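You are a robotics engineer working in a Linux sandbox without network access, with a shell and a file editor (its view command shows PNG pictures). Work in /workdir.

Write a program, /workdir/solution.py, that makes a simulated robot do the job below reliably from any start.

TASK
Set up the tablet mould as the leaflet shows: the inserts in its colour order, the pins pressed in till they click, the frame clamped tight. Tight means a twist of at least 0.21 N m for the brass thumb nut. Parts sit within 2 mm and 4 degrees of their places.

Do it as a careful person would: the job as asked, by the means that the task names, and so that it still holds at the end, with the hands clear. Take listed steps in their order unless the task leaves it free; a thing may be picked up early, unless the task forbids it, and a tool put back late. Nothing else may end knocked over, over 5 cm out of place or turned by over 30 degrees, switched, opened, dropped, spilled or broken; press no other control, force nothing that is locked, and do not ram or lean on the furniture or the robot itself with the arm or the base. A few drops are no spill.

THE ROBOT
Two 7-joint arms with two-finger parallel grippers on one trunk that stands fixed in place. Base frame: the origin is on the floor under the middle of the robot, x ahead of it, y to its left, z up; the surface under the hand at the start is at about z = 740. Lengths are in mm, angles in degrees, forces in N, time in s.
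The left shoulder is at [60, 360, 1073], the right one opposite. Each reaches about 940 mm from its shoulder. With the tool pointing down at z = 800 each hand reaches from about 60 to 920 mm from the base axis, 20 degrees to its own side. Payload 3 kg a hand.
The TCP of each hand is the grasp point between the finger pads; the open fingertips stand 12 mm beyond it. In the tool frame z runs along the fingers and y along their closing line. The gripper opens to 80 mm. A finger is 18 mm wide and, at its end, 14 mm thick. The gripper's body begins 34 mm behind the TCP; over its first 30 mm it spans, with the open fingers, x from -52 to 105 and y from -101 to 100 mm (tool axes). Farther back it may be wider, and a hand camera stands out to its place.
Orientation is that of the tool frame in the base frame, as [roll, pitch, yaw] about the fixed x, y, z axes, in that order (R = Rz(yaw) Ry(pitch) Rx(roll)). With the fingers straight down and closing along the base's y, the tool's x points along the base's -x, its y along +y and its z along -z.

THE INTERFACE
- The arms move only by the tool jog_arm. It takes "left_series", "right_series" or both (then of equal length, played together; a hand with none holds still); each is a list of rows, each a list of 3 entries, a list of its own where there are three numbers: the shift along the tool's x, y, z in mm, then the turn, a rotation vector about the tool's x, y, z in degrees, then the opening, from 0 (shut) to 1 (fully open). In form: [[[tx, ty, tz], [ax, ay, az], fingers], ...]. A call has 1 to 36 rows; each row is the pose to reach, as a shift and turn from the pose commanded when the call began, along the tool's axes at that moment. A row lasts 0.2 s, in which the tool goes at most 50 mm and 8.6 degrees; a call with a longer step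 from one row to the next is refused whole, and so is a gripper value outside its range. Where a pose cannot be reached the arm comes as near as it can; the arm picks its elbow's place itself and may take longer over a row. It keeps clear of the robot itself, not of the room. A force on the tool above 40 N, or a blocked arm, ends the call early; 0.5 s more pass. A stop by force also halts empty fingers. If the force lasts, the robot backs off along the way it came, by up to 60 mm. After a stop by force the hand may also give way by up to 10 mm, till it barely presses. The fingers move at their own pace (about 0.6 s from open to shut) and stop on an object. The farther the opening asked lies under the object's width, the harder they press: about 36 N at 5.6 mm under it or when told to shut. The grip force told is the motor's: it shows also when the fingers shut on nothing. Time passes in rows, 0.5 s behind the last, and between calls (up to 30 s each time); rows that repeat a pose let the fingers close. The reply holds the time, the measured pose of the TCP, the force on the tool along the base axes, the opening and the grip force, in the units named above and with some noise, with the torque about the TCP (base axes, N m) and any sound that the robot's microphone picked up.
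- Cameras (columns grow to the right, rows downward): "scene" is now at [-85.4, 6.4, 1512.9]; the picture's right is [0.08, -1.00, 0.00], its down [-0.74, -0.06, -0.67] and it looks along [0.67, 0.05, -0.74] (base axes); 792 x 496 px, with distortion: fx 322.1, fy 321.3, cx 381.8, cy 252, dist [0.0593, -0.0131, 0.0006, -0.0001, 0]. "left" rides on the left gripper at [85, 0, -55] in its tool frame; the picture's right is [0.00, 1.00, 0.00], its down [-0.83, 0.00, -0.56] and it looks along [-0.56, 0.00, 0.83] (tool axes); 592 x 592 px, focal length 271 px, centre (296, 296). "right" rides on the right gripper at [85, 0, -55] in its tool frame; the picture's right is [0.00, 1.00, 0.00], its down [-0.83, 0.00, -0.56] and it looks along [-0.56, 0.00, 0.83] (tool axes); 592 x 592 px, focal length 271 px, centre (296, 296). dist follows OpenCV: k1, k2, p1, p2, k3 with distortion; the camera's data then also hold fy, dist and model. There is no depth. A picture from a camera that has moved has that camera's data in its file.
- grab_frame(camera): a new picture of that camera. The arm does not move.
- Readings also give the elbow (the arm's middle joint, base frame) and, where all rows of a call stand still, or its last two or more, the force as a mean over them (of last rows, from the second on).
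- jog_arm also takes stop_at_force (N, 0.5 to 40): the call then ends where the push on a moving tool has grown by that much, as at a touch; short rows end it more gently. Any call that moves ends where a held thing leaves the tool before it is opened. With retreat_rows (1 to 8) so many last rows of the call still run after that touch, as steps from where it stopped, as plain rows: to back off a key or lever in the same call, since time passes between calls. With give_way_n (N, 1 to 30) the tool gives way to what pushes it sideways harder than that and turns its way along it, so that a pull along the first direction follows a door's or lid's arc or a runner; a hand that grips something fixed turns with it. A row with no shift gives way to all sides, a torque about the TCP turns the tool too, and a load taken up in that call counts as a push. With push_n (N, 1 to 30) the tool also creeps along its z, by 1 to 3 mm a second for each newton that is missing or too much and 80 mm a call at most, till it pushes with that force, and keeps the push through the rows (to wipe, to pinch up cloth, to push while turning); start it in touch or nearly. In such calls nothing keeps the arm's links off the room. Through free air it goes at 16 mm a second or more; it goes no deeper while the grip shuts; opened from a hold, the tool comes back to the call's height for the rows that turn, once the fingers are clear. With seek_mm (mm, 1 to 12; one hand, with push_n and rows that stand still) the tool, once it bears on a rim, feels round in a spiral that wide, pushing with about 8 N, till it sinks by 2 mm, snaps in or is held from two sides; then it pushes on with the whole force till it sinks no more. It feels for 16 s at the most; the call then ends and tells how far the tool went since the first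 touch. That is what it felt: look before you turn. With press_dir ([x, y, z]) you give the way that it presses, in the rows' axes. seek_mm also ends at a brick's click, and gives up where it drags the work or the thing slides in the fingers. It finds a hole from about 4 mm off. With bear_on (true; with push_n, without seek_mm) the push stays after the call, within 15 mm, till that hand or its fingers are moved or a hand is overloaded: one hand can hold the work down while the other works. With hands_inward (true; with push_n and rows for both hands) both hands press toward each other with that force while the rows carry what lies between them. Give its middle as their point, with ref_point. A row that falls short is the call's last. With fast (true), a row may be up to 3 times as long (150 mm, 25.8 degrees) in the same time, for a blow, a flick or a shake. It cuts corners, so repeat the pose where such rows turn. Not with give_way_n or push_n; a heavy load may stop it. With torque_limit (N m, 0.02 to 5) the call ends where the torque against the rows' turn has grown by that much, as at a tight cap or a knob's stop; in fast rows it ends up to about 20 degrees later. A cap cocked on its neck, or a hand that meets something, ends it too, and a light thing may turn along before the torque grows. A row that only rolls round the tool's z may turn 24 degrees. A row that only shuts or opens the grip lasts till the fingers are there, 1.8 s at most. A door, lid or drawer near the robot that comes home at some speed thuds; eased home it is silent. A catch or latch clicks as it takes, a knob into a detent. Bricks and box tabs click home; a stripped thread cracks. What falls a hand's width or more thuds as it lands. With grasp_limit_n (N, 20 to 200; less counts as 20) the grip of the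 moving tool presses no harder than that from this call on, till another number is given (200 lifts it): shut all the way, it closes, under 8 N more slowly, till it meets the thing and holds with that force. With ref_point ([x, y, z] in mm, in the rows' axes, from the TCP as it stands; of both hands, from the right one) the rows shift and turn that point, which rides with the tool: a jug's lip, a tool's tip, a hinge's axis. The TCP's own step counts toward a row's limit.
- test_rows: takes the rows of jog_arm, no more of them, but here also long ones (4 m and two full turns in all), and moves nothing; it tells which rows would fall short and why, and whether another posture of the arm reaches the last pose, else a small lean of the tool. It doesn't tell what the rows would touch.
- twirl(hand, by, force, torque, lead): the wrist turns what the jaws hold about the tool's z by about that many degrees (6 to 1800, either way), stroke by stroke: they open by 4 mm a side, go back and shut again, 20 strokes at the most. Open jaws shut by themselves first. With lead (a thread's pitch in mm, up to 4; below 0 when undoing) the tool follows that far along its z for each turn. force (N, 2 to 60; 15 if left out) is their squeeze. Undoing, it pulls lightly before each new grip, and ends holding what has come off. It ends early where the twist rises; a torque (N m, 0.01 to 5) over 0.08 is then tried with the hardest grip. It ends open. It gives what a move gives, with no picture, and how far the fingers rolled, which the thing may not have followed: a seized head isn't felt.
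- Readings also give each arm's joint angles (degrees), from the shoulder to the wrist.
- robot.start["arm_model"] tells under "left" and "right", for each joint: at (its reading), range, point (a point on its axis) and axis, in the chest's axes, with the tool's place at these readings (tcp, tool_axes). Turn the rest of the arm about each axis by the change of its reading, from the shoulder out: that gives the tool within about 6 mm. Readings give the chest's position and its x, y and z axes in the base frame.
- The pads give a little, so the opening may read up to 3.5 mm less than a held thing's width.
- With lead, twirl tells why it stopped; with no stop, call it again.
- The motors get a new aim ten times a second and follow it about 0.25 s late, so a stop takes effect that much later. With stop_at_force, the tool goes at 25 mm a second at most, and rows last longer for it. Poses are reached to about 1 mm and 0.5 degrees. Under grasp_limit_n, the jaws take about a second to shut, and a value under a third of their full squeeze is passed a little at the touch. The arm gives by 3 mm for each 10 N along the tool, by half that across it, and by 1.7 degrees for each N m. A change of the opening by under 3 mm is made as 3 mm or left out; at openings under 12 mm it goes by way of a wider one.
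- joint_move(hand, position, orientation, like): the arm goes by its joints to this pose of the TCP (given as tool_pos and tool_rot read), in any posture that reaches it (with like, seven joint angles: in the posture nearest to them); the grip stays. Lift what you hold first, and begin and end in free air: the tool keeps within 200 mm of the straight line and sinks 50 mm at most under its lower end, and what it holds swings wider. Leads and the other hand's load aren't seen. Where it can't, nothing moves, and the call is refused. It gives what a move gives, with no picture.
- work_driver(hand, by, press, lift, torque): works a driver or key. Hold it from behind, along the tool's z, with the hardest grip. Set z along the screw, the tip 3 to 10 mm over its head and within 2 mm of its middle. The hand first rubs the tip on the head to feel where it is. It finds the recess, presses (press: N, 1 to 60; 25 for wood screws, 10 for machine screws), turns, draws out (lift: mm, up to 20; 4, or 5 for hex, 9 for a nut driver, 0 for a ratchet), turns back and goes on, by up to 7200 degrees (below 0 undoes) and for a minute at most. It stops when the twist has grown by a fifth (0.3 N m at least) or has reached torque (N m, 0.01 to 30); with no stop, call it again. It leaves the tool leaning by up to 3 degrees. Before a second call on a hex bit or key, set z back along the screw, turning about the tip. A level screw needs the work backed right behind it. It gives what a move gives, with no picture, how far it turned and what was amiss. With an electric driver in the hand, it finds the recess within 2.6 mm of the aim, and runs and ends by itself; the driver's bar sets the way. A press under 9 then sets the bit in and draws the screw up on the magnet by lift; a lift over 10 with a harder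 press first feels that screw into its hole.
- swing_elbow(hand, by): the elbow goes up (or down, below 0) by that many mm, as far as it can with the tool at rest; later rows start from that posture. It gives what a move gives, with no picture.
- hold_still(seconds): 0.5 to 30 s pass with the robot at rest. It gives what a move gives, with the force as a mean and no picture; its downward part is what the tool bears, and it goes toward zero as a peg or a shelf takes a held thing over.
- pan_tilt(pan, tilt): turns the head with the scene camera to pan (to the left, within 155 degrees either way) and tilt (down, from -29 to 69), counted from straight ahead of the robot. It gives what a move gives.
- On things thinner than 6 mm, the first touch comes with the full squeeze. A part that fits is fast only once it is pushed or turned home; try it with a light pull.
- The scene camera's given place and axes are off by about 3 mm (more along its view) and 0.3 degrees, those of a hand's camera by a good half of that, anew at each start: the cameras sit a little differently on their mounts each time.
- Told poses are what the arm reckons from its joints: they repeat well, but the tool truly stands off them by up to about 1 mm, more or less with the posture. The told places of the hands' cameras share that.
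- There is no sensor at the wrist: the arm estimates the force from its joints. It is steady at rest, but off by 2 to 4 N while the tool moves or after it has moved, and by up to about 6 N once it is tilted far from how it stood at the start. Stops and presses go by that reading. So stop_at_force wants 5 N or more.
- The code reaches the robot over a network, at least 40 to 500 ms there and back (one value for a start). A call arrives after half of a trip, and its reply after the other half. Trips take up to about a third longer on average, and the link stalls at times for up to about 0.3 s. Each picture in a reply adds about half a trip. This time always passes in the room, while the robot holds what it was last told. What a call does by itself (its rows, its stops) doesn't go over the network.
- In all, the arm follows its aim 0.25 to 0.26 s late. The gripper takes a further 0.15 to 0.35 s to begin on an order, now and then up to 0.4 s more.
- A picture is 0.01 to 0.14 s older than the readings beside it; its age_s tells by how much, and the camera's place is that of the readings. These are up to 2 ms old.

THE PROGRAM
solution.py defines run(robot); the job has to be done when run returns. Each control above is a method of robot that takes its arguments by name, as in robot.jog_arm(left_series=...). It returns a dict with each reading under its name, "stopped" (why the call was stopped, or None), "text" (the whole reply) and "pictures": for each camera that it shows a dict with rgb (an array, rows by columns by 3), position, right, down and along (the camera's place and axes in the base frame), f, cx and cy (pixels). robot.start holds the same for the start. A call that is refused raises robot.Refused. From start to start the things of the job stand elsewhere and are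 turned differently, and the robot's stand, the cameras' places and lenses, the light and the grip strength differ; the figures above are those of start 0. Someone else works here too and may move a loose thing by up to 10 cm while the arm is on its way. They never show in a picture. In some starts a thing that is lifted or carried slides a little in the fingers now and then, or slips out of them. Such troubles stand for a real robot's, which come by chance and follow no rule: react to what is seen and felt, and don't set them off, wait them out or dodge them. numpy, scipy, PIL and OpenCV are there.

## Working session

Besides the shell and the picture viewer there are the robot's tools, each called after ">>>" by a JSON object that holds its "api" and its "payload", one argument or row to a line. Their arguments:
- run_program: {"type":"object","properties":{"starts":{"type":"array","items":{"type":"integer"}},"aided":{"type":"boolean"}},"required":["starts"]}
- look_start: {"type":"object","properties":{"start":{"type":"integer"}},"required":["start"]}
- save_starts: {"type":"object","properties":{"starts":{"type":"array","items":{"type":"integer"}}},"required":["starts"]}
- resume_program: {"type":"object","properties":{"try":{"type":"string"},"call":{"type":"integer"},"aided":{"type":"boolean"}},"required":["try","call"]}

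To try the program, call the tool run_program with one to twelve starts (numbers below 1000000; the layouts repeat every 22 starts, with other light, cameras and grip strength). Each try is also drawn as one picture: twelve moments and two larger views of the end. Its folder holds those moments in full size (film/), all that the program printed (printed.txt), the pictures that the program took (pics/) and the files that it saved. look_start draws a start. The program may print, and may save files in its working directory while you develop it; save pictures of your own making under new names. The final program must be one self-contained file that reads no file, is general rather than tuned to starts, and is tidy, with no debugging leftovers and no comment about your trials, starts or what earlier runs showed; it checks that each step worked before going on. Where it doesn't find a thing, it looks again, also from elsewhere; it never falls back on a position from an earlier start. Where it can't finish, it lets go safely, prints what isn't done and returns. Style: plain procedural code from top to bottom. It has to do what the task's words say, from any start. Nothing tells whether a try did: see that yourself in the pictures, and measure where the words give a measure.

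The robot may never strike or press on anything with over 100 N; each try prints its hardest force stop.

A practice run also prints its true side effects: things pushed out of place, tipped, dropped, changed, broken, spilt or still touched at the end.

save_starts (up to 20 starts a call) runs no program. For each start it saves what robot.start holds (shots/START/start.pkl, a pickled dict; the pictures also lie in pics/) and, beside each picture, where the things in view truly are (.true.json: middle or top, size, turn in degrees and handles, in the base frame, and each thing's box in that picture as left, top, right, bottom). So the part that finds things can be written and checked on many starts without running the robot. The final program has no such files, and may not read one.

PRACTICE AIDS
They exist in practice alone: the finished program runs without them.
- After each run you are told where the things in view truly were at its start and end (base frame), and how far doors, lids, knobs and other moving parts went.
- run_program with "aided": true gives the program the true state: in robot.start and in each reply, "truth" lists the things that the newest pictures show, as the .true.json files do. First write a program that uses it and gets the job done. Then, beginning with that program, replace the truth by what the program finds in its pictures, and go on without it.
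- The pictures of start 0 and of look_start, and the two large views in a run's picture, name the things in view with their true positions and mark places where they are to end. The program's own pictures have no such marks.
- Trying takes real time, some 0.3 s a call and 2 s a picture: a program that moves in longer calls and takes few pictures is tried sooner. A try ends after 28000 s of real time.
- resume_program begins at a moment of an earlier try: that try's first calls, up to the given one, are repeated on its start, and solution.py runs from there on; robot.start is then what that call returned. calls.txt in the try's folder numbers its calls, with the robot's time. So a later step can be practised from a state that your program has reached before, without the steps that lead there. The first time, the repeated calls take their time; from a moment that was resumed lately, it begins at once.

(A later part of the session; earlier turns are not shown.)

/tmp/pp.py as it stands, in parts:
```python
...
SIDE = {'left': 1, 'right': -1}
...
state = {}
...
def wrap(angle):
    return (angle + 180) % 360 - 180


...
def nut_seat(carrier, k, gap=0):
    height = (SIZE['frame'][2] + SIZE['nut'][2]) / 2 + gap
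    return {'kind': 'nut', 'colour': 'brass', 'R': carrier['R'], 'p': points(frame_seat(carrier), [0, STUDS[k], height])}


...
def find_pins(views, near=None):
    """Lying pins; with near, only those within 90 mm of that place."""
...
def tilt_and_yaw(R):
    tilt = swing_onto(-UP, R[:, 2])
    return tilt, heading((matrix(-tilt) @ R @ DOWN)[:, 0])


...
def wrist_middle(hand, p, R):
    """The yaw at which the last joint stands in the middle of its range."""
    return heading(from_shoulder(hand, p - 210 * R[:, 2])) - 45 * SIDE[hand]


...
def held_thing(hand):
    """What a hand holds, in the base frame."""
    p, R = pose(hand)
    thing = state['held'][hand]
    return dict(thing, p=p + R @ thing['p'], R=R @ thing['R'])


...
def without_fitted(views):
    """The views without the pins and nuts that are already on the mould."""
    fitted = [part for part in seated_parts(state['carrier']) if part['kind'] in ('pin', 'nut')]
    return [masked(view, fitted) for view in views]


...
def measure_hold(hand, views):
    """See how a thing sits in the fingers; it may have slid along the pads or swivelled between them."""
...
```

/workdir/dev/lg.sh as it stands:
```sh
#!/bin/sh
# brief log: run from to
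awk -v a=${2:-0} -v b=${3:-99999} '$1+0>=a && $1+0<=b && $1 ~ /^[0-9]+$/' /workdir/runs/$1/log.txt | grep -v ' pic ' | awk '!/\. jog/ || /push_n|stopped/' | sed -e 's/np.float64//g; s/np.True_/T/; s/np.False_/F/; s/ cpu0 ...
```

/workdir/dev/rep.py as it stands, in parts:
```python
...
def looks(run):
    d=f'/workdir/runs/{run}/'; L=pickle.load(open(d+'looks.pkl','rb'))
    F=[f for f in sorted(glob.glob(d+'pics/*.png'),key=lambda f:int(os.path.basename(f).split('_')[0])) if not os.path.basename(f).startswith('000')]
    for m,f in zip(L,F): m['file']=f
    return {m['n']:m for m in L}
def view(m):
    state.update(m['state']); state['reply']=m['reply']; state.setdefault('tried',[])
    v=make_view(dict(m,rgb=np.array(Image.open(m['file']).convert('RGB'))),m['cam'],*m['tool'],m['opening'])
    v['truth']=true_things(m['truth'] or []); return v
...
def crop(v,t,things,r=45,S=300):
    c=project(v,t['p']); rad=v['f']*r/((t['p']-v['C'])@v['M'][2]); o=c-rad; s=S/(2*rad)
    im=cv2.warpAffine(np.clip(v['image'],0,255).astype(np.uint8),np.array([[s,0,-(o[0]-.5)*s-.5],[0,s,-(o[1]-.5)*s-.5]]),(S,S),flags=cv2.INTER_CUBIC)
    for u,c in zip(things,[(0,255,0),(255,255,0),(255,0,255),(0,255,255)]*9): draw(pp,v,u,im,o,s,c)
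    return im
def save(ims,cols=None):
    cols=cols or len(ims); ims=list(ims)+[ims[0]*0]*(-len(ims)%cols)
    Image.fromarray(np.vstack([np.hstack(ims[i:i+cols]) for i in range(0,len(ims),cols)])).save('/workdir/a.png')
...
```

```bash
cd /workdir; grep -n "!!\|twi \|tighten\|start_nut" runs/019_start3/log.txt | cut -c1-260; echo; grep -n "!!\|twi \|tighten\|start_nut" runs/019_start17/log.txt | cut -c1-260 | uniq -f3 | head -50
```

```text
98:  68   91.0      !! line_up RuntimeError('the blue insert does not reach its place as it is held')
99:  68   91.0    !! set_insert RuntimeError('the blue insert does not reach its place as it is held')
196: 135  184.1      !! line_up RuntimeError('the green insert does not reach its place as it is held')
197: 135  184.1    !! set_insert RuntimeError('the green insert does not reach its place as it is held')
493: 362  499.0    !! set_pin RuntimeError('the red pin is not to be seen')
511: 370  508.3    !! set_pin RuntimeError('the red pin is not to be seen')
621: 452  628.3  start_nut (0,)
672: 497  752.5    . twi l 0 [679.6 188.2 802.7] y-73.0 t1.1 F [0.4 0.9 0.1] w 42.2 {'hand': 'left', 'by': 900, 'lead': 1.25, 'torque': 0.32, 'force': 25} {'fingers rolled': 900.0, 'strokes': 7}  Tz -0.06
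673: 498  805.0    . twi l 0 [678.  188.3 800.5] y156.7 t1.8 F [-1.1 -0.3  0.5] w 41.4 {'hand': 'left', 'by': 850.0, 'lead': 1.25, 'torque': 0.32, 'force': 25} {'fingers rolled': 850.0, 'strokes': 6}  Tz -0.03
675: 499  806.2  start_nut (1,)
704: 523  902.5    . twi r 0 [ 692.3 -113.7  799.5] y61.7 t1.8 F [ 0.2 -0.3 -1.2] w 42.5 {'hand': 'right', 'by': 900, 'lead': 1.25, 'torque': 0.32, 'force': 25} {'fingers rolled': 900.0, 'strokes': 7}  Tz -0.12
705: 524  954.6    . twi r 0 [ 691.7 -113.4  796.8] y-68.7 t2.2 F [ 0.9 -0.8 -1.1] w 41.4 {'hand': 'right', 'by': 850.0, 'lead': 1.25, 'torque': 0.32, 'force': 25} {'fingers rolled': 850.0, 'strokes': 6}  Tz -0.18
707: 525  955.9  tighten (1,)
713: 530 1009.8    . twi r 0 [ 691.7 -112.5  798.3] y69.2 t0.2 F [ 0.7 -0.2  0.1] w 42.2 {'hand': 'right', 'by': 900, 'lead': 1.25, 'torque': 0.32, 'force': 25} {'fingers rolled': 483.0, 'strokes': 6} the twist at the wrist rose to the torque asked for Tz -0.0
715: 531 1011.0  = tighten 483.0 cpu0.8
716: 531 1011.0  tighten (0,)
723: 537 1058.5    . twi l 0 [678.6 187.9 799.5] y-88.3 t0.4 F [ 0.4 -0.5  0.1] w 42.2 {'hand': 'left', 'by': 900, 'lead': 1.25, 'torque': 0.32, 'force': 25} {'fingers rolled': 404.0, 'strokes': 5} the twist at the wrist rose to the torque asked for Tz -0.07
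725: 538 1059.7  = tighten 404.0 cpu0.9
726: 538 1059.7  tighten (1,)
734: 545 1084.8    . twi r 0 [ 691.6 -113.2  800.2] y-4.0 t0.2 F [ 1.1 -0.5 -0.3] w 42.2 {'hand': 'right', 'by': 900, 'lead': 1.25, 'torque': 0.32, 'force': 25} {'fingers rolled': 22.0, 'strokes': 2} the twist at the wrist rose to the torque asked for Tz -0.08
736: 546 1085.9  = tighten 22.0 cpu0.8

281: 214  338.2      !! hand_over RuntimeError('the right hand was stopped: stopped in row 4 (right hand): the held thing left the tool; the commanded pose is now the measured one')
282: 214  338.2    !! set_pin RuntimeError('the right hand was stopped: stopped in row 4 (right hand): the held thing left the tool; the commanded pose is now the measured one')
436: 333  544.6    !! set_pin RuntimeError('the red pin is not to be seen')
590: 435  738.0  start_nut (0,)
637: 475  807.3      !! line_up RuntimeError('the left hand was stopped: stopped in row 4 (left hand): the held thing left the tool; the commanded pose is now the measured one')
638: 475  807.3    !! start_nut RuntimeError('the left hand was stopped: stopped in row 4 (left hand): the held thing left the tool; the commanded pose is now the measured one')
657: 486  822.7  start_nut (0,)
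688: 511  928.2    . twi l 0 [639.1 195.6 801.1] y-75.6 t1.4 F [-1.5 -3.4  0.1] w 41.1 {'hand': 'left', 'by': 900, 'lead': 1.25, 'torque': 0.32, 'force': 25} {'fingers rolled': 900.0, 'strokes': 7}  Tz 0.09
689: 512  980.5    . twi l 0 [638.8 195.9 803.5] y154.2 t1.6 F [ 0.3 -3.9 -0.1] w 41.1 {'hand': 'left', 'by': 850.0, 'lead': 1.25, 'torque': 0.32, 'force': 25} {'fingers rolled': 850.0, 'strokes': 6}  Tz -0.11
691: 513  981.9  start_nut (1,)
721: 538 1084.2    . twi r 0 [ 639.3 -106.6  801.8] y60.3 t1.2 F [-0.6 -0.5 -0.7] w 41.4 {'hand': 'right', 'by': 900, 'lead': 1.25, 'torque': 0.32, 'force': 25} {'fingers rolled': 900.0, 'strokes': 7}  Tz 0.25
722: 539 1136.5    . twi r 0 [ 639.1 -107.   798.6] y-70.6 t1.3 F [-0.7  0.2 -0.5] w 41.4 {'hand': 'right', 'by': 850.0, 'lead': 1.25, 'torque': 0.32, 'force': 25} {'fingers rolled': 850.0, 'strokes': 6}  Tz 0.22
724: 540 1138.2  tighten (1,)
732: 547 1211.8    . twi r 0 [ 639.7 -107.2  797.7] y22.7 t0.6 F [-0.1 -0.7  0. ] w 42.2 {'hand': 'right', 'by': 900, 'lead': 1.25, 'torque': 0.32, 'force': 25} {'fingers rolled': 900.0, 'strokes': 7}  Tz 0.06
733: 548 1263.4    . twi r 0 [ 639.6 -107.1  797.5] y22.8 t0.7 F [ 0.5 -0.1 -0.9] w 41.4 {'hand': 'right', 'by': 600.0, 'lead': 1.25, 'torque': 0.32, 'force': 25} {'fingers rolled': 536.0, 'strokes': 6} the twist at the wrist rose to the torque asked for Tz 0.
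735: 549 1264.8  = tighten 1436.0 cpu0.4
736: 549 1264.8  tighten (0,)
741: 552 1271.2    !! tighten RuntimeError('a nut is not on its stud')
757: 561 1284.1  start_nut (0,)
786: 583 1316.9      !! line_up RuntimeError('the carrier is no longer where it was')
787: 583 1316.9    !! start_nut RuntimeError('the carrier is no longer where it was')
810: 598 1340.3  start_nut (0,)
837: 619 1376.0      !! line_up RuntimeError('the carrier is no longer where it was')
838: 619 1376.0    !! start_nut RuntimeError('the carrier is no longer where it was')
862: 634 1399.6  start_nut (0,)
887: 653 1432.8      !! line_up RuntimeError('the carrier is no longer where it was')
888: 653 1432.8    !! start_nut RuntimeError('the carrier is no longer where it was')
911: 668 1456.2  start_nut (0,)
937: 688 1491.8      !! line_up RuntimeError('the carrier is no longer where it was')
938: 688 1491.8    !! start_nut RuntimeError('the carrier is no longer where it was')
962: 711 1532.2    !! find_carrier RuntimeError('the carrier is not to be seen')
963: 711 1532.2    !! survey RuntimeError('the carrier is not to be seen')
```

```bash
cd /workdir; grep -n "!!\|seek_mm" runs/019_start0/log.txt | cut -c1-300 | head -30; echo; W=170 dev/lg.sh 019_start13 135 175
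```

```text
65:  43   65.3    . jog l 6 [671.6 109.8 774.5] y-179.0 t0.6 F [1.8 0.4 1.8] w 43.9 {'push_n': 14, 'seek_mm': 3} {'the left tool went since the first touch': [-2.9, 1.2, -0.1]} stopped in row 6 (left hand): it sank and bears again, or is held from two sides; the commanded pose is now the measured on
255: 192  263.2    . jog r 6 [690.  -98.4 803.7] y59.8 t30.8 F [-1.4  3.   8.1] w 14.1 {'push_n': 25, 'seek_mm': 4} {'the right tool went since the first touch': [0.5, -1.5, -2.9]}  
256: 192  263.2    !! set_pin RuntimeError('the pin does not find its hole')
328: 243  363.1    . jog l 6 [691.7 113.1 803.5] y-58.6 t30.8 F [1.2 0.7 9.6] w 14.1 {'push_n': 25, 'seek_mm': 4} {'the left tool went since the first touch': [4.2, 0.2, -2.4]}  
329: 243  363.1    !! set_pin RuntimeError('the pin does not find its hole')
401: 294  449.9    . jog r 6 [692.8 -92.9 792.9] y59.3 t31.2 F [-3.8 -4.4  3.2] w 14.1 {'push_n': 25, 'seek_mm': 4} {'the right tool went since the first touch': [1.8, 1.9, -14.5], 'heard': 'snap'} stopped in row 6 (right hand): it sank and bears again, or is held from two sides; the commanded pose 
435: 320  485.5      !! hand_over RuntimeError('the right hand was stopped: stopped in row 6 (right hand): the held thing left the tool; the commanded pose is now the measured one')
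436: 320  485.5    !! set_pin RuntimeError('the right hand was stopped: stopped in row 6 (right hand): the held thing left the tool; the commanded pose is now the measured one')
500: 365  549.9    . jog l 6 [688.7 112.2 791.1] y-60.5 t30.8 F [-0.3  0.7  2.3] w 13.9 {'push_n': 25, 'seek_mm': 4} {'the left tool went since the first touch': [0.4, 0.0, -11.9], 'heard': 'snap'} stopped in row 6 (left hand): it sank and bears again, or is held from two sides; the commanded pose i
554: 407  612.8    . jog l 6 [688.4  43.9 792.7] y-57.8 t31.1 F [0.7 1.6 0.9] w 14.1 {'push_n': 25, 'seek_mm': 4} {'the left tool went since the first touch': [0.2, -0.1, -8.9], 'heard': 'snap'} stopped in row 6 (left hand): it sank and bears again, or is held from two sides; the commanded pose is n
629: 471  715.1    . jog l 6 [688.1 -30.6 804. ] y-79.6 t10.0 F [ 4.5 -1.3  7.2] w 14.1 {'push_n': 25, 'seek_mm': 4} {'the left tool went since the first touch': [-4.1, -1.5, -2.5]}  
630: 471  715.1    !! set_pin RuntimeError('the pin does not find its hole')
635: 473  717.2      !! lay_down RuntimeError('there is no place to lay the red pin down')
636: 473  717.2    !! free_hands RuntimeError('there is no place to lay the red pin down')
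641: 475  719.4      !! lay_down RuntimeError('there is no place to lay the red pin down')
642: 475  719.4    !! free_hands RuntimeError('there is no place to lay the red pin down')
646: 476  720.5      !! lay_down RuntimeError('there is no place to lay the red pin down')
647: 476  720.5    !! free_hands RuntimeError('there is no place to lay the red pin down')
651: 477  721.6      !! lay_down RuntimeError('there is no place to lay the red pin down')
652: 477  721.6    !! free_hands RuntimeError('there is no place to lay the red pin down')
656: 478  722.7      !! lay_down RuntimeError('there is no place to lay the red pin down')
657: 478  722.7    !! free_hands RuntimeError('there is no place to lay the red pin down')
661: 479  723.8      !! lay_down RuntimeError('there is no place to lay the red pin down')
662: 479  723.8    !! free_hands RuntimeError('there is no place to lay the red pin down')

 138 186.1 line_up 
 142 191.8 = measure_hold ('insert[808.6 47.8 812.4] h0 s-1 m0.92 ERR[ 0.6 -0.2 -0.6] dy0.2 tilt0', array([ 2.8, 0. , 13.1]))
 142 191.8 = locate (True, 'carrier[807.3 149.5 751. ] h0 s0 m0.77 ERR[-1.7 0.5 0. ] dy0.5 tilt0', '0.73')
 142 191.8 = line_up [807.5 47.6 776.3]
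 145 197.3 . jog l 10 [808.2 47.3 776.5] y0.3 t14.8 F [0.9 1.9 8.7] w 43.4 {'push_n': 9} 
 146 199.0 press_on 
 150 205.3 . jog l 14 [809.2 47.1 784.4] y0.5 t14.9 F [-12.1 6.5 18.4] w 40.6 {'push_n': 18} 
 151 206.6 = press_on ((-1.5018317136917858), '')
 157 211.6 = inspect insert[810.6 46.4 760.2] h0 s-1 m0.87 ERR[ 0.6 -0.6 -2.8] dy0.0 tilt0
 157 211.6 = locate (True, 'carrier[807.5 148.7 751. ] h0 s0 m0.84 ERR[-1.5 -0.3 0. ] dy0.3 tilt0', '0.83')
 157 211.6 !! set_insert RuntimeError('the purple insert does not sit right')
 157 211.6 free_hands 
 157 211.6 survey ((40, -50, 12),)
 165 222.5 = survey {'left': array([-0.7, 0.5, 0.2]), 'right': array([0.4, 2.3, 0.1])}
 165 222.5 set_insert (3, 'purple')
 166 230.6 close_look ('left', 'insert[804.9 46.1 767. ] h-0 s-3 m0.69 ERR[-5.1 -0.9 4. ] dy-0.4 tilt0')
 172 236.7 = locate (True, 'carrier[807.9 148.8 751. ] h0 s0 m0.83 ERR[-1.1 -0.2 0. ] dy0.2 tilt0', '0.84')
 172 236.7 = hole_lead 0.39
 172 236.7 = close_look insert[810.1 46.4 761. ] h0 s-2 m0.88 ERR[ 0.1 -0.6 -2. ] dy0.4 tilt0
 172 236.7 = choose NONE
 172 236.7 clear_around 
 172 236.7 !! clear_around RuntimeError('there is no way to take the purple insert')
 172 236.7 !! set_insert RuntimeError('there is no way to take the purple insert')
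 172 236.7 free_hands 
 172 236.7 survey ((-10, 50, -12),)
```

```bash
cd /workdir; for r in "180 192" "232 243" "283 294" "455 471"; do W=190 dev/lg.sh 019_start0 $r | grep -v "hand_over\|take"; echo; done; W=190 dev/lg.sh 019_start3 55 68; echo; sed -n 680,690p runs/019_start17/log.txt | cut -c1-220
```

```text
 184 235.3 = measure_hold ('pin[557.3 11.3 879.6] h89 s-62 m0.84 ERR[0.3 1.3 0.6] tilt26', array([ 8.9, 0. , 19.9]))
 185 239.6 line_up 
 189 242.6 = measure_hold ('pin[691.5 -93.2 827.7] h-140 s-90 m0.83 ERR[1.5 1.8 0.7] tilt2', array([ 8.8, 0. , 20.1]))
 189 242.6 = locate (True, 'carrier[672.4 7.7 751. ] h1 s0 m0.77 ERR[ 0.4 -0.3 0. ] dy-0.4 tilt0', '0.76')
 189 242.6 = line_up [690.1 -96.5 793.7]
 192 263.2 . jog r 6 [690. -98.4 803.7] y59.8 t30.8 F [-1.4 3. 8.1] w 14.1 {'push_n': 25, 'seek_mm': 4} {'went': [0.5, -1.5, -2.9]} 
 192 263.2 !! set_pin RuntimeError('the pin does not find its hole')
 192 263.2 free_hands 

 235 334.9 = measure_hold ('pin[557.7 -10. 878.3] h-89 s-61 m0.81 ERR[-0.3 -1. 0.3] tilt25', array([ 9.1, 0.1, 19.8]))
 236 339.2 line_up 
 240 342.4 = measure_hold ('pin[689.8 109.1 826.8] h148 s-89 m0.83 ERR[ 0.8 -0.9 -0.2] tilt3', array([ 8.8, 0.1, 19.6]))
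 240 342.4 = locate (True, 'carrier[672.2 9.3 751. ] h1 s0 m0.83 ERR[0.2 1.3 0. ] dy-0.3 tilt0', '0.80')
 240 342.4 = line_up [687.4 113.5 793.4]
 243 363.1 . jog l 6 [691.7 113.1 803.5] y-58.6 t30.8 F [1.2 0.7 9.6] w 14.1 {'push_n': 25, 'seek_mm': 4} {'went': [4.2, 0.2, -2.4]} 
 243 363.1 !! set_pin RuntimeError('the pin does not find its hole')
 243 363.1 free_hands 

 287 429.5 = measure_hold ('pin[557.8 10.5 878.4] h90 s-63 m0.83 ERR[-0.2 0.5 0.4] tilt27', array([10.3, -0. , 19.1]))
 288 434.0 line_up 
 292 437.2 = measure_hold ('pin[692.4 -92.2 827.4] h-160 s-90 m0.88 ERR[0.4 0.8 0.4] tilt2', array([10.3, 0. , 19.4]))
 292 437.2 = locate (True, 'carrier[672.2 7.8 751. ] h1 s0 m0.78 ERR[ 0.2 -0.2 0. ] dy-0.4 tilt0', '0.76')
 292 437.2 = line_up [690.9 -94.7 793.9]
 294 449.9 . jog r 6 [692.8 -92.9 792.9] y59.3 t31.2 F [-3.8 -4.4 3.2] w 14.1 {'push_n': 25, 'seek_mm': 4} {'went': [1.8, 1.9, -14.5], 'heard': 'snap'}  6 (right hand): it sank and bears aga

 457 679.3 = measure_hold ('pin[555.9 0.8 866.1] h-90 s-41 m0.76 ERR[-0.1 1.8 -5.9] tilt78', array([ 3.4, 0. , 23.5]))
 464 686.9 = measure_hold ('pin[555.7 0.7 868.2] h-90 s-21 m0.74 ERR[-0.3 1.7 -3.8] tilt78', array([ 7.6, 0. , 20.6]))
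 465 691.4 line_up 
 469 695.4 = measure_hold ('pin[689.9 -25.1 826.6] h163 s-89 m0.73 ERR[-0.1 3.9 -0.4] tilt9', array([ 7.5, 0. , 21.1]))
 469 695.4 = locate (True, 'carrier[672.8 9. 751. ] h1 s0 m0.87 ERR[0.8 1. 0. ] dy-0.3 tilt0', '0.85')
 469 695.4 = line_up [691.8 -28.6 794. ]
 471 715.1 . jog l 6 [688.1 -30.6 804. ] y-79.6 t10.0 F [ 4.5 -1.3 7.2] w 14.1 {'push_n': 25, 'seek_mm': 4} {'went': [-4.1, -1.5, -2.5]} 
 471 715.1 !! set_pin RuntimeError('the pin does not find its hole')
 471 715.1 free_hands 

 59 80.9 = hole_lead -0.96
 59 80.9 = close_look insert[596.2 414.2 749.1] h-172 s0 m0.96 ERR[ 0.2 -0.8 0.1] dy0.6 tilt0
 60 80.9 = choose left [596.2 414.2 760.1] cost 1.5 st (0, 0, 9) op 68 tilt 0 yaw 8 direct
 60 80.9 take 
 67 91.0 line_up 
 68 91.0 test_rows left hand would fall short: row 5, 6 (row 5: joint 7 at its end (1 is at the shoulder); short by 12.0 mm and 52.0 degrees; another posture of the arm reaches the last pose
 68 91.0 !! line_up RuntimeError('the blue insert does not reach its place as it is held')
 68 91.0 !! set_insert RuntimeError('the blue insert does not reach its place as it is held')
 68 91.0 free_hands 

 505  853.9      = measure_hold ('nut[639.7 196.2 841.8] h15 s0 m0.82 ERR[-1.3  3.2 -1.2]', array([-0. ,  0.1,  8.8])) cpu0.1
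 505  853.9      = locate (True, 'carrier[639.   44.3 751. ] h-0 s0 m0.86 ERR[-1.  -0.7  0. ] dy-0.1 tilt0', '0.86') cpu0.1
 505  853.9    = line_up [639.1 196.5 805.8] cpu0.3
 506  856.9    . jog l 4 [639.4 197.  815. ] y-75.2 t1.1 F [-0.8 -3.5 -0.3] w 26.3    
 507  858.0    . jog l 2 [639.6 196.9 816.5] y-75.2 t1.0 F [-0.8 -3.7 -0.7] w 26.3    
 508  859.4    . jog l 2 [639.6 196.7 815.7] y-75.2 t1.0 F [-0.5 -3.9 -1.3] w 26.3    
 509  862.2    . jog l 10 [639.9 196.4 810.6] y-75.2 t1.0 F [-3.3 -2.2  7.3] w 26.3 {'push_n': 8}   
 510  866.7    . jog l 6 [639.4 199.2 797.3] y-75.1 t1.6 F [-2.1 -2.3  0.8] w 26.3 {'push_n': 8, 'seek_mm': 3} {'the left tool went since the first touch': [-0.6, 2.7, -13.1]} stopped in row 6 (left hand): it sank and be
 511  928.2    . twi l 0 [639.1 195.6 801.1] y-75.6 t1.4 F [-1.5 -3.4  0.1] w 41.1 {'hand': 'left', 'by': 900, 'lead': 1.25, 'torque': 0.32, 'force': 25} {'fingers rolled': 900.0, 'strokes': 7}  Tz 0.09
 512  980.5    . twi l 0 [638.8 195.9 803.5] y154.2 t1.6 F [ 0.3 -3.9 -0.1] w 41.1 {'hand': 'left', 'by': 850.0, 'lead': 1.25, 'torque': 0.32, 'force': 25} {'fingers rolled': 850.0, 'strokes': 6}  Tz -0.11
 513  981.9    . jog l 3 [637.8 195.8 850.1] y154.2 t1.6 F [-1.8 -0.8 -0.1] w 41.1    
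```

```bash
cd /workdir; W=200 dev/lg.sh 019_start17 486 505; cat > /tmp/v.py <<'EOF'
exec(open('/workdir/dev/rep.py').read())
ims=[]
for run,ns in (('019_start17',(505,)),('019_start0',(189,240,292,469))):
    L=looks(run)
    for n in ns:
        m=L[n]; v=view(m); h=m['cam']; measure_hold(h,[v]); t=held_thing(h)
        print(n,t['match'],[ (u['name'],u['centre'],u.get('tilt')) for u in m['truth'] if ('nut' if t['kind']=='nut' else 'core pin') in u['name'] and u['centre'][2]>800], t['p'], m['tool'][0], state['mount'][h])
        ims.append(crop(v,t,[t],r=45,S=400))
L=looks('019_start17'); m=L[552]; v=view(m); ims.append(crop(v,nut_seat(state['carrier'],0),[],r=80,S=400))
save(ims,3)
EOF
python3 /tmp/v.py
```

```text
 486 822.7 = survey {'left': array([-0.6, 0.7, 0.7]), 'right': array([ 1.7, -0.5, -4.4])}
 486 822.7 start_nut (0,)
 486 822.7 draw_near (0,)
 487 829.8 close_look ('left', 'nut[494. -88.3 747.9] h-6 s-0 m0.73 ERR[-2. 1.7 -0.1]')
 493 835.8 = locate (True, 'block[ 519.4 -235.8 750. ] h0 s0 m0.94 ERR[-0.6 -0.8 0. ] dy0.0 tilt0', '0.95')
 493 835.8 = close_look nut[493.9 -87.9 747.9] h6 s-0 m0.59 ERR[-2.1 2.1 -0.1]
 494 835.8 = choose left [493.9 -87.9 755.9] cost 0.1 st (0, 0, 8) op 44 tilt 0 yaw -84 direct
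 494 835.8 take 
 501 848.3 line_up 
 505 853.9 = measure_hold ('nut[639.7 196.2 841.8] h15 s0 m0.82 ERR[-1.3 3.2 -1.2]', array([-0. , 0.1, 8.8]))
 505 853.9 = locate (True, 'carrier[639. 44.3 751. ] h-0 s0 m0.86 ERR[-1. -0.7 0. ] dy-0.1 tilt0', '0.86')
 505 853.9 = line_up [639.1 196.5 805.8]
505 0.81927675 [('brass thumb nut', [641.0, 193.0, 843.0], 180)] [639.7 196.2 841.8] [639.6 196.2 850.6] [-0.6  0.7  0.7]
189 0.8317493 [('core pin', [690.0, -95.0, 827.0], 2)] [691.5 -93.2 827.7] [690.3 -95.5 849.4] [-0.6  0.9  1.2]
240 0.830181 [('core pin', [689.0, 110.0, 827.0], 3)] [689.8 109.1 826.8] [688.6 110.9 848.2] [ 3.4 -1.4 -2.8]
292 0.88385177 [('core pin', [692.0, -93.0, 827.0], 2)] [692.4 -92.2 827.4] [692.  -92.9 849.3] [-0.6  0.9  1.2]
469 0.7318548 [('core pin', [690.0, -29.0, 827.0], 9)] [689.9 -25.1 826.6] [690.7 -29.  848.6] [ 3.4 -1.4 -2.8]
```

View /workdir/a.png

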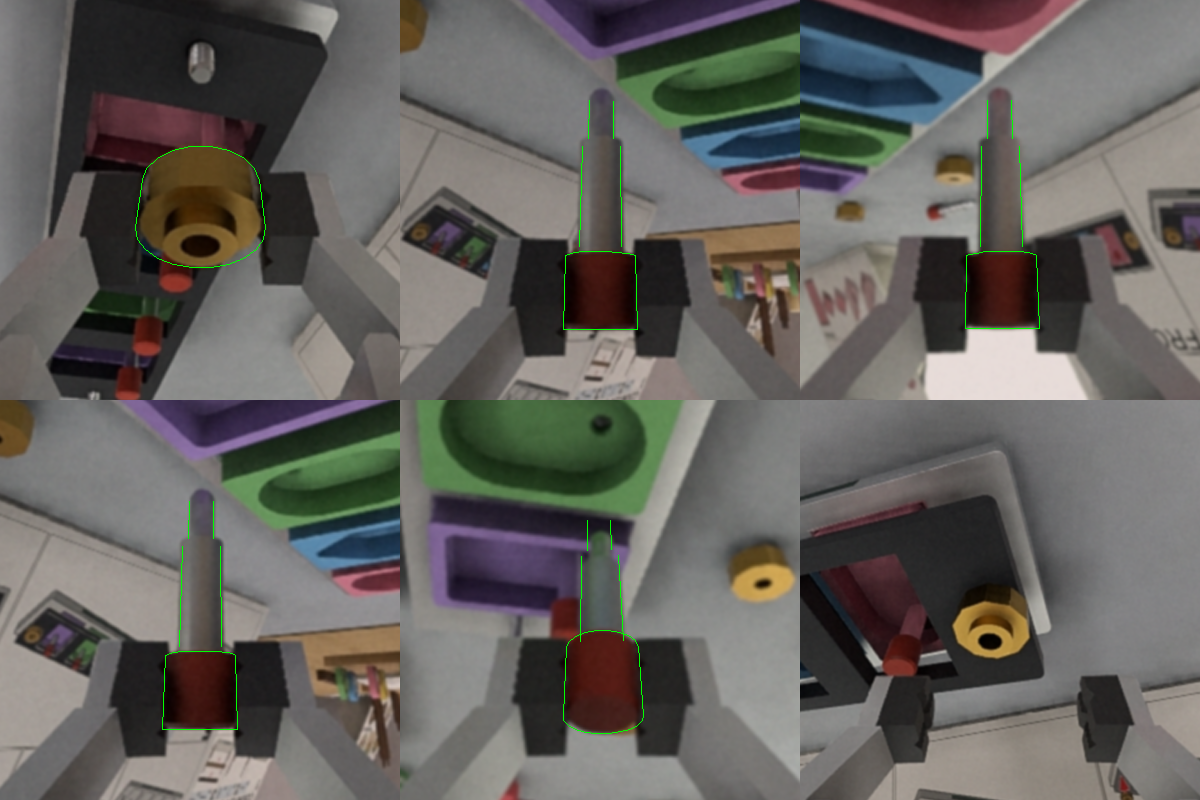

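```bash
cd /workdir; for r in 019_start0 019_start3 019_start17; do grep -h "measure_hold ('pin\|seek_mm': 4\|choose.*op [123]" runs/$r/log.txt | sed -e 's/np.float64//g; s/  */ /g; s/cpu.*//; s/the [a-z]* tool went since the first touch/went/; s/stopped in.*//; s/= measure_hold//; s/F \[.*went/went/; s/array//' | cut -c1-120; echo; done | head -90
```

```text
 165 207.5 = choose left [490.5 26.6 753. ] cost 5.1 st (7, 0, 0) op 19 tilt 0 yaw -71 direct 
 177 227.6  ('pin[557.7 11.3 878.6] h89 s-62 m0.91 ERR[-0.3 1.3 -0.4] tilt26', ([7.2, 0.2, 5.8])) 
 184 235.3  ('pin[557.3 11.3 879.6] h89 s-62 m0.84 ERR[0.3 1.3 0.6] tilt26', ([ 8.9, 0. , 19.9])) 
 189 242.6  ('pin[691.5 -93.2 827.7] h-140 s-90 m0.83 ERR[1.5 1.8 0.7] tilt2', ([ 8.8, 0. , 20.1])) 
 192 263.2 . jog r 6 [690. -98.4 803.7] y59.8 t30.8 went': [0.5, -1.5, -2.9]} 
 216 304.7 = choose right [ 666.1 -224.8 753.2] cost 1.7 st (7, 0, 0) op 25 tilt 0 yaw 121 direct 
 228 327.3  ('pin[557.7 -10.4 877. ] h-89 s-61 m0.90 ERR[ 0.7 -1.4 -1. ] tilt25', ([6.9, 0. , 6.8])) 
 235 334.9  ('pin[557.7 -10. 878.3] h-89 s-61 m0.81 ERR[-0.3 -1. 0.3] tilt25', ([ 9.1, 0.1, 19.8])) 
 240 342.4  ('pin[689.8 109.1 826.8] h148 s-89 m0.83 ERR[ 0.8 -0.9 -0.2] tilt3', ([ 8.8, 0.1, 19.6])) 
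 243 363.1 . jog l 6 [691.7 113.1 803.5] y-58.6 t30.8 went': [4.2, 0.2, -2.4]} 
 268 404.2 = choose left [664. 320.4 753. ] cost 5.0 st (7, 0, 0) op 25 tilt 0 yaw -61 direct 
 280 422.0  ('pin[557.5 10.7 878. ] h89 s-63 m0.91 ERR[ 0.5 -0.3 -0. ] tilt27', ([-7. , 0. , 7.3])) 
 287 429.5  ('pin[557.8 10.5 878.4] h90 s-63 m0.83 ERR[-0.2 0.5 0.4] tilt27', ([10.3, -0. , 19.1])) 
 292 437.2  ('pin[692.4 -92.2 827.4] h-160 s-90 m0.88 ERR[0.4 0.8 0.4] tilt2', ([10.3, 0. , 19.4])) 
 294 449.9 . jog r 6 [692.8 -92.9 792.9] y59.3 t31.2 went': [1.8, 1.9, -14.5], 'heard': 'snap'} 
 312 473.3 = choose right [519.4 -49.1 762.3] cost 6.5 st (11, 0, 0) op 25 tilt 7 yaw -1 direct 
 339 510.1 = choose right [ 683.5 -375.2 753. ] cost 1.7 st (7, 0, 0) op 25 tilt 0 yaw 81 direct 
 351 528.5  ('pin[557.1 -10.1 877.5] h-91 s-62 m0.79 ERR[ 0.1 -1.1 -0.5] tilt26', ([-6.4, -0. , 6.7])) 
 358 536.3  ('pin[557. -9.6 878.4] h-91 s-62 m0.83 ERR[ 0. -0.6 0.4] tilt26', ([ 9.8, -0. , 20. ])) 
 363 543.8  ('pin[690.1 111.4 827. ] h168 s-90 m0.79 ERR[ 0.1 -0.6 -0. ] tilt2', ([ 9.7, -0. , 20. ])) 
 365 549.9 . jog l 6 [688.7 112.2 791.1] y-60.5 t30.8 went': [0.4, 0.0, -11.9], 'heard': 'snap'} 
 382 572.4 = choose right [584.7 -27.9 761.4] cost 14.9 st (7, 0, 0) op 19 tilt 8 yaw 1 direct 
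 393 591.1  ('pin[556.3 -7.4 875.7] h-90 s-56 m0.89 ERR[-0.7 -0.4 -0.3] tilt33', ([ 6.9, 0. , 11. ])) 
 400 598.9  ('pin[555.7 -7. 876.7] h-90 s-57 m0.82 ERR[-0.3 -1. 0.7] tilt33', ([ 8.7, 0. , 19.5])) 
 405 606.9  ('pin[688.4 42.2 827.6] h162 s-90 m0.79 ERR[ 0.4 -0.8 0.6] tilt1', ([ 8.6, 0.1, 19.6])) 
 407 612.8 . jog l 6 [688.4 43.9 792.7] y-57.8 t31.1 went': [0.2, -0.1, -8.9], 'heard': 'snap'} 
 424 633.3 = choose right [ 827.2 -229. 755.4] cost 29.8 st (-19, 0, 0) op 31 tilt 7 yaw 61 RELAY 
 444 659.4 = choose right [ 690.4 -226.9 753. ] cost 3.2 st (7, 0, 0) op 25 tilt 0 yaw 56 direct 
 457 679.3  ('pin[555.9 0.8 866.1] h-90 s-41 m0.76 ERR[-0.1 1.8 -5.9] tilt78', ([ 3.4, 0. , 23.5])) 
 464 686.9  ('pin[555.7 0.7 868.2] h-90 s-21 m0.74 ERR[-0.3 1.7 -3.8] tilt78', ([ 7.6, 0. , 20.6])) 
 469 695.4  ('pin[689.9 -25.1 826.6] h163 s-89 m0.73 ERR[-0.1 3.9 -0.4] tilt9', ([ 7.5, 0. , 21.1])) 
 471 715.1 . jog l 6 [688.1 -30.6 804. ] y-79.6 t10.0 went': [-4.1, -1.5, -2.5]} 

 238 319.6 = choose right [ 747.5 -191.9 753. ] cost 3.4 st (7, 0, 0) op 25 tilt 0 yaw 68 direct 
 251 340.8  ('pin[571. -11.8 878.7] h-89 s-63 m0.93 ERR[-0. -0.8 -0.3] tilt27', ([ 7.4, -0.1, 5.9])) 
 258 348.5  ('pin[570.7 -10.8 879.1] h-90 s-64 m0.89 ERR[-0.3 0.2 0.1] tilt27', ([ 9.5, -0. , 19.4])) 
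 263 356.1  ('pin[698.9 139.5 825.9] h152 s-89 m0.89 ERR[-0.1 0.5 -0.1] tilt0', ([ 9.5, -0. , 19.7])) 
 265 363.0 . jog l 6 [699.1 141.2 790.9] y-57.5 t30.8 went': [0.3, -0.3, -8.4], 'heard': 'snap'} 
 281 379.9 = choose right [ 800.3 -372.6 754.2] cost 10.1 st (7, 0, 0) op 33 tilt 0 yaw 3 direct 
 293 398.6  ('pin[571.7 -11.8 876. ] h-90 s-61 m0.86 ERR[-0.3 -0.8 -0. ] tilt27', ([-5.6, 0.2, 6.8])) 
 300 406.0  ('pin[571.9 -11.5 876.2] h-90 s-62 m0.84 ERR[-0.1 -0.5 0.2] tilt27', ([10.3, -0. , 20.5])) 
 305 413.8  ('pin[703.5 71.1 827.5] h148 s-89 m0.88 ERR[ 0.5 0.1 -0.5] tilt1', ([10.2, -0. , 20.6])) 
 308 421.2 . jog l 6 [701.7 72.8 790.6] y-49.4 t32.1 went': [0.2, -0.2, -14.5], 'heard': 'snap'} 
 327 450.4 = choose left [ 616.8 -175.4 756.3] cost 16.0 st (4, 0, 0) op 15 tilt 7 yaw -80 direct 
 339 469.5  ('pin[569.3 8.3 872.5] h90 s-59 m0.91 ERR[-0.7 0.3 -0.5] tilt30', ([-3. , -0.2, 10.6])) 
 346 477.3  ('pin[569.9 8.2 872.6] h90 s-60 m0.85 ERR[-0.1 0.2 -0.4] tilt30', ([10.4, 0. , 21. ])) 
 351 484.7  ('pin[706.8 -64.2 827.4] h-126 s-89 m0.91 ERR[-0.2 0.8 0.4] tilt0', ([10.3, 0. , 21.2])) 
 354 492.0 . jog r 6 [706.9 -65.8 790.5] y63.5 t31.6 went': [0.1, 0.0, -13.4], 'heard': 'snap'} 
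 388 542.8 = choose right [ 726.1 -279.2 753. ] cost 3.9 st (7, 0, 0) op 25 tilt 0 yaw 124 direct 
 399 565.1  ('pin[570.7 -10.9 878.7] h-90 s-63 m0.94 ERR[-0.3 0.1 -0.3] tilt27', ([ 6.9, -0.2, 6.3])) 
 406 572.7  ('pin[571.1 -10.7 879.3] h-90 s-63 m0.90 ERR[0.1 0.3 0.3] tilt27', ([ 9.8, -0. , 19. ])) 
 411 580.1  ('pin[704.1 3.8 826.8] h130 s-90 m0.84 ERR[ 0.1 -0.2 -0.2] tilt0', ([ 9.4, -0. , 19.2])) 
 414 587.0 . jog l 6 [707. 5.6 790.7] y-118.2 t30.6 went': [-0.1, -0.2, -11.5], 'heard': 'snap'} 
 429 600.0 = choose left [549.8 47.8 753.5] cost 1.5 st (0, 0, 5) op 38 tilt 0 yaw -2 direct 

 162 249.6 = choose right [ 583.2 -305.1 753. ] cost 4.1 st (7, 0, 0) op 25 tilt 0 yaw 128 direct 
 174 276.0  ('pin[524. -10.8 878. ] h-90 s-63 m0.93 ERR[ 0. -0.8 -1. ] tilt27', ([ 7.2, -0.2, 6.8])) 
 181 285.5  ('pin[525. -10.4 878.5] h-90 s-63 m0.93 ERR[-0. -0.4 -0.5] tilt27', ([ 9.3, 0. , 19.9])) 
 186 294.5  ('pin[656.7 145.9 826.2] h133 s-89 m0.90 ERR[-0.3 -1.1 -0.8] tilt1', ([ 9.7, 0. , 21. ])) 
 189 302.6 . jog l 6 [656.9 147.8 790.4] y-59.1 t31.3 went': [0.5, -0.1, -14.5], 'heard': 'snap'} 
 205 322.9 = choose right [714. -88.5 754.6] cost 7.8 st (7, 0, 0) op 25 tilt 7 yaw -9 direct 
 233 367.8 = choose right [ 645.1 -219.9 754.6] cost 4.8 st (7, 0, 0) op 25 tilt 7 yaw 0 direct 
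 244 388.2  ('pin[525.4 -7.6 876.4] h-89 s-60 m0.87 ERR[-0.6 -0.6 0.4] tilt32', ([-7.3, 0.3, 9.6])) 
 251 397.7  ('pin[524.6 -6.5 876.7] h-88 s-59 m0.84 ERR[-0.4 0.5 0.7] tilt32', ([10.6, -0. , 18.7])) 
 256 406.9  ('pin[658.5 78.8 826.8] h160 s-89 m0.93 ERR[-0.5 0.8 0.8] tilt1', ([10.6, -0. , 19. ])) 
 259 420.2 . jog l 6 [658.4 78.7 792.4] y-59.3 t29.5 went': [1.5, 1.4, -14.6], 'heard': 'snap'} 
 298 486.4 = choose left [507.8 305.5 754.6] cost 6.4 st (7, 0, 0) op 25 tilt 7 yaw 30 direct 
 311 511.2  ('pin[524.8 8.1 874.4] h90 s-59 m0.91 ERR[-0.2 -0.9 -0.6] tilt35', ([-5.7, 0.3, 11.2])) 
 318 520.1  ('pin[523.9 8.5 874.2] h90 s-59 m0.74 ERR[-0.1 -0.5 -0.8] tilt35', ([ 9.8, 0. , 19.9])) 
 323 529.0  ('pin[657.9 -58.5 827.9] h83 s-89 m0.87 ERR[-0.1 -0.5 -0.1] tilt4', ([ 9.8, 0. , 19.7])) 
 325 536.1 . jog r 6 [658.2 -58.4 790.8] y70.5 t29.9 went': [0.0, 0.6, -14.8], 'heard': 'snap'} 
 368 622.5 = choose right [695.2 -84.1 774.2] cost 23.3 st (4, 0, 0) op 23 tilt 21 yaw -2 direct 
 381 647.5  ('pin[524.5 -4.5 878. ] h-90 s-54 m0.83 ERR[-0.5 0.5 0. ] tilt32', ([-9. , 0.4, 11.6])) 
 388 657.6  ('pin[524.1 -5.1 878.7] h-90 s-55 m0.81 ERR[-0.9 -0.1 0.7] tilt32', ([ 9.3, -0.1, 19.7])) 
 393 667.4  ('pin[658.1 10.6 826.2] h-32 s-90 m0.88 ERR[ 0.1 -0.4 0.2] tilt3', ([ 9.2, -0.2, 20. ])) 
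 397 686.4 . jog l 6 [653.2 13.2 787.4] y-39.3 t32.0 went': [-2.0, 0.9, -19.1], 'heard': 'snap'} 
 413 705.2 = choose left [521.5 79.6 753.5] cost 1.5 st (0, 0, 5) op 38 tilt 0 yaw -2 direct 
```

```bash
cd /workdir; grep -h test_rows runs/019_*/log.txt | cut -c1-230; cat > /tmp/v.py <<'EOF'
exec(open('/workdir/dev/rep.py').read())
for run in ('019_start3','019_start0','019_start17'):
    L=looks(run)
    for n,m in L.items():
        if ('line_up' in m['callers'] or 'take' in m['callers']) and 'set_insert' in m['callers']:
            h=m['cam']; p,R=m['tool']; y=tilt_and_yaw(R)[1]; J=m['reply'][h+'_joint angles']
            print(run[4:],n,h[0],p,'yaw %.0f'%y,'model J7 %.0f'%(-SIDE[h]*wrap(y-wrist_middle(h,p,R))-45),np.round(J))
EOF
python3 /tmp/v.py
```

```text
  68   91.0      test_rows left hand would fall short: row 5, 6 (row 5: joint 7 at its end (1 is at the shoulder); short by 12.0 mm and 52.0 degrees; another posture of the arm reaches the last pose)
 135  184.1      test_rows left hand would fall short: row 5, 6 (row 5: joint 7 at its end (1 is at the shoulder); short by 13.0 mm and 60.0 degrees; another posture of the arm reaches the last pose)
start3 30 l [682.2 325.9 815.1] yaw 11 model J7 -104 [-31.  42.  36. 108. -35.  42.  36.]
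start3 39 l [682.3 138.4 825.5] yaw 2 model J7 -112 [-14.  46.  38.  99. -37.  48.  44.]
start3 62 l [595.6 413.3 815.1] yaw 8 model J7 -92 [-42.  30.  34. 128. -32.  31.  25.]
start3 95 l [680.1 290.  814.6] yaw -60 model J7 -36 [ 17.  35. -11. 110.  11.  35. -61.]
start3 104 l [685.8  71.6 824.7] yaw -178 model J7 63 [  13.   44.   14.   92.  -14.   46. -145.]
start3 128 l [544.4 319.5 814.2] yaw 15 model J7 -109 [ 33.  21. -25. 139.  22.  24.   4.]
start3 160 l [590.  320.5 814.7] yaw -61 model J7 -33 [ -8.  24.  11. 130. -10.  26. -49.]
start3 170 l [688.3   3.1 825. ] yaw -178 model J7 58 [   6.   54.   31.   81.  -31.   54. -133.]
start3 173 l [688.4   3.9 829.9] yaw -178 model J7 58 [   6.   53.   31.   82.  -31.   54. -132.]
start3 202 l [770.2 363.6 814. ] yaw -88 model J7 -2 [-11.  48.  13.  86. -14.  48. -81.]
start3 212 l [690.  -65.1 823.9] yaw -177 model J7 53 [  15.   61.   30.   67.  -31.   60. -130.]
start3 215 l [690.1 -63.9 830.8] yaw -177 model J7 53 [  15.   60.   30.   67.  -31.   60. -130.]
start0 30 l [687.2 246.6 815.2] yaw -69 model J7 -32 [-36.  54.  52. 103. -54.  52. -27.]
start0 40 l [673.6 109.9 824.1] yaw -180 model J7 67 [ -28.   66.   64.   96.  -66.   64. -124.]
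start0 64 l [536.7 346.9 814.9] yaw -91 model J7 -1 [-60.  33.  55. 137. -53.  35. -53.]
start0 73 l [671.7  44.5 825. ] yaw 1 model J7 -118 [ -3.  50.  37.  91. -37.  51.  48.]
start0 97 l [593.3 233.5 814.2] yaw 4 model J7 -107 [-24.  32.  36. 126. -34.  32.  40.]
start0 106 l [669.5 -25.1 825. ] yaw 1 model J7 -123 [  7.  54.  33.  82. -34.  54.  50.]
start0 109 l [671.4 -24.9 829.8] yaw 1 model J7 -123 [  7.  54.  33.  81. -33.  55.  50.]
start0 133 l [739.8 347.1 814.2] yaw -26 model J7 -65 [-29.  50.  35.  94. -36.  48.  -5.]
start0 144 l [672.7 -92.1 825.4] yaw 1 model J7 -127 [ 16.  61.  32.  67. -33.  59.  52.]
start17 31 l [511.9 322.9 815.3] yaw 10 model J7 -105 [-50.  24.  48. 143. -42.  26.  45.]
start17 40 l [638.2 146.7 823.9] yaw 0 model J7 -111 [-22.  44.  45. 110. -44.  46.  48.]
start17 63 l [697.2 296.6 817.1] yaw -157 model J7 58 [-43.  50.  52. 112. -85.  41. -95.]
start17 72 l [639.5  79.8 827.7] yaw -89 model J7 -32 [ -9.  55.  50.  92. -60.  75. -28.]
start17 95 l [681.1 405.7 814.6] yaw 52 model J7 -138 [-36.  40.  33. 109. -33.  41.  69.]
start17 104 l [639.   10.7 823.2] yaw 0 model J7 -121 [ -5.  52.  43.  94. -44.  52.  56.]
start17 129 l [571.4 430.5 814.4] yaw -114 model J7 32 [-70.  42.  58. 129. -58.  42. -83.]
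start17 140 l [638.5 -56.9 825.3] yaw 1 model J7 -126 [  6.  55.  39.  84. -40.  55.  57.]
```

```bash
cd /workdir; cat > /tmp/v.py <<'EOF'
exec(open('/workdir/dev/rep.py').read())
ims=[]
for run,lo,hi in (('019_start3',0,12),('019_start3',363,370),('019_start17',334,342),('019_start17',343,351)):
    L=looks(run); ms=[m for n,m in L.items() if lo<=n<=hi and 'overview' in m['callers']]
    last=L[max(n for n in L if n<=hi+30)]
    vs=[]
    for m in ms:
        m['state']['mount']=last['state']['mount']; m['state']['gain']=last['state']['gain']; vs.append(view(m))
    vs=without_fitted(vs)
    T={tuple(u['p']):u for v in vs for u in v['truth'] if u['kind']=='pin'}
    print(run,[m['n'] for m in ms],[(t['p'],round(float(t['match']),2)) for t in find_pins(vs)],list(T))
    if lo>0:
        t=[u for u in T.values() if u['p'][2]<770 and abs(u['p'][2]-772)>1.5]
        if t: ims+=[crop(v,t[0],[],r=60,S=250) for v in vs]
save(ims,4)
EOF
python3 /tmp/v.py | sed 's/np.float64//g'
```

```text
019_start3 [3, 4, 7, 8] [(array([ 741.4, -196.4,  749.3]), 0.88), (array([ 808. , -368.7,  746.3]), 0.83), (array([ 616.9, -178.7,  747.6]), 0.8), (array([ 731.4, -285.1,  745.8]), 0.76)] [((807.0), (-370.0), (746.0)), ((730.0), (-286.0), (746.0)), ((618.0), (-181.0), (746.0)), ((745.0), (-199.0), (746.0))]
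019_start3 [365, 366, 369, 370] [(array([ 722.4, -286.8,  753.1]), 0.8)] [((703.0), (72.0), (772.0)), ((730.0), (-286.0), (746.0)), ((708.0), (-64.0), (772.0)), ((700.0), (140.0), (772.0))]
019_start17 [336, 337, 340, 341] [(array([706.5, -65.7, 748.4]), 0.46)] [((658.0), (79.0), (772.0)), ((658.0), (147.0), (772.0)), ((658.0), (-57.0), (772.0)), ((699.0), (-83.0), (760.0))]
019_start17 [344, 345, 348, 349] [(array([707.8, -67.9, 743.4]), 0.56)] [((658.0), (79.0), (772.0)), ((658.0), (147.0), (772.0)), ((658.0), (-57.0), (772.0)), ((699.0), (-83.0), (760.0))]
```

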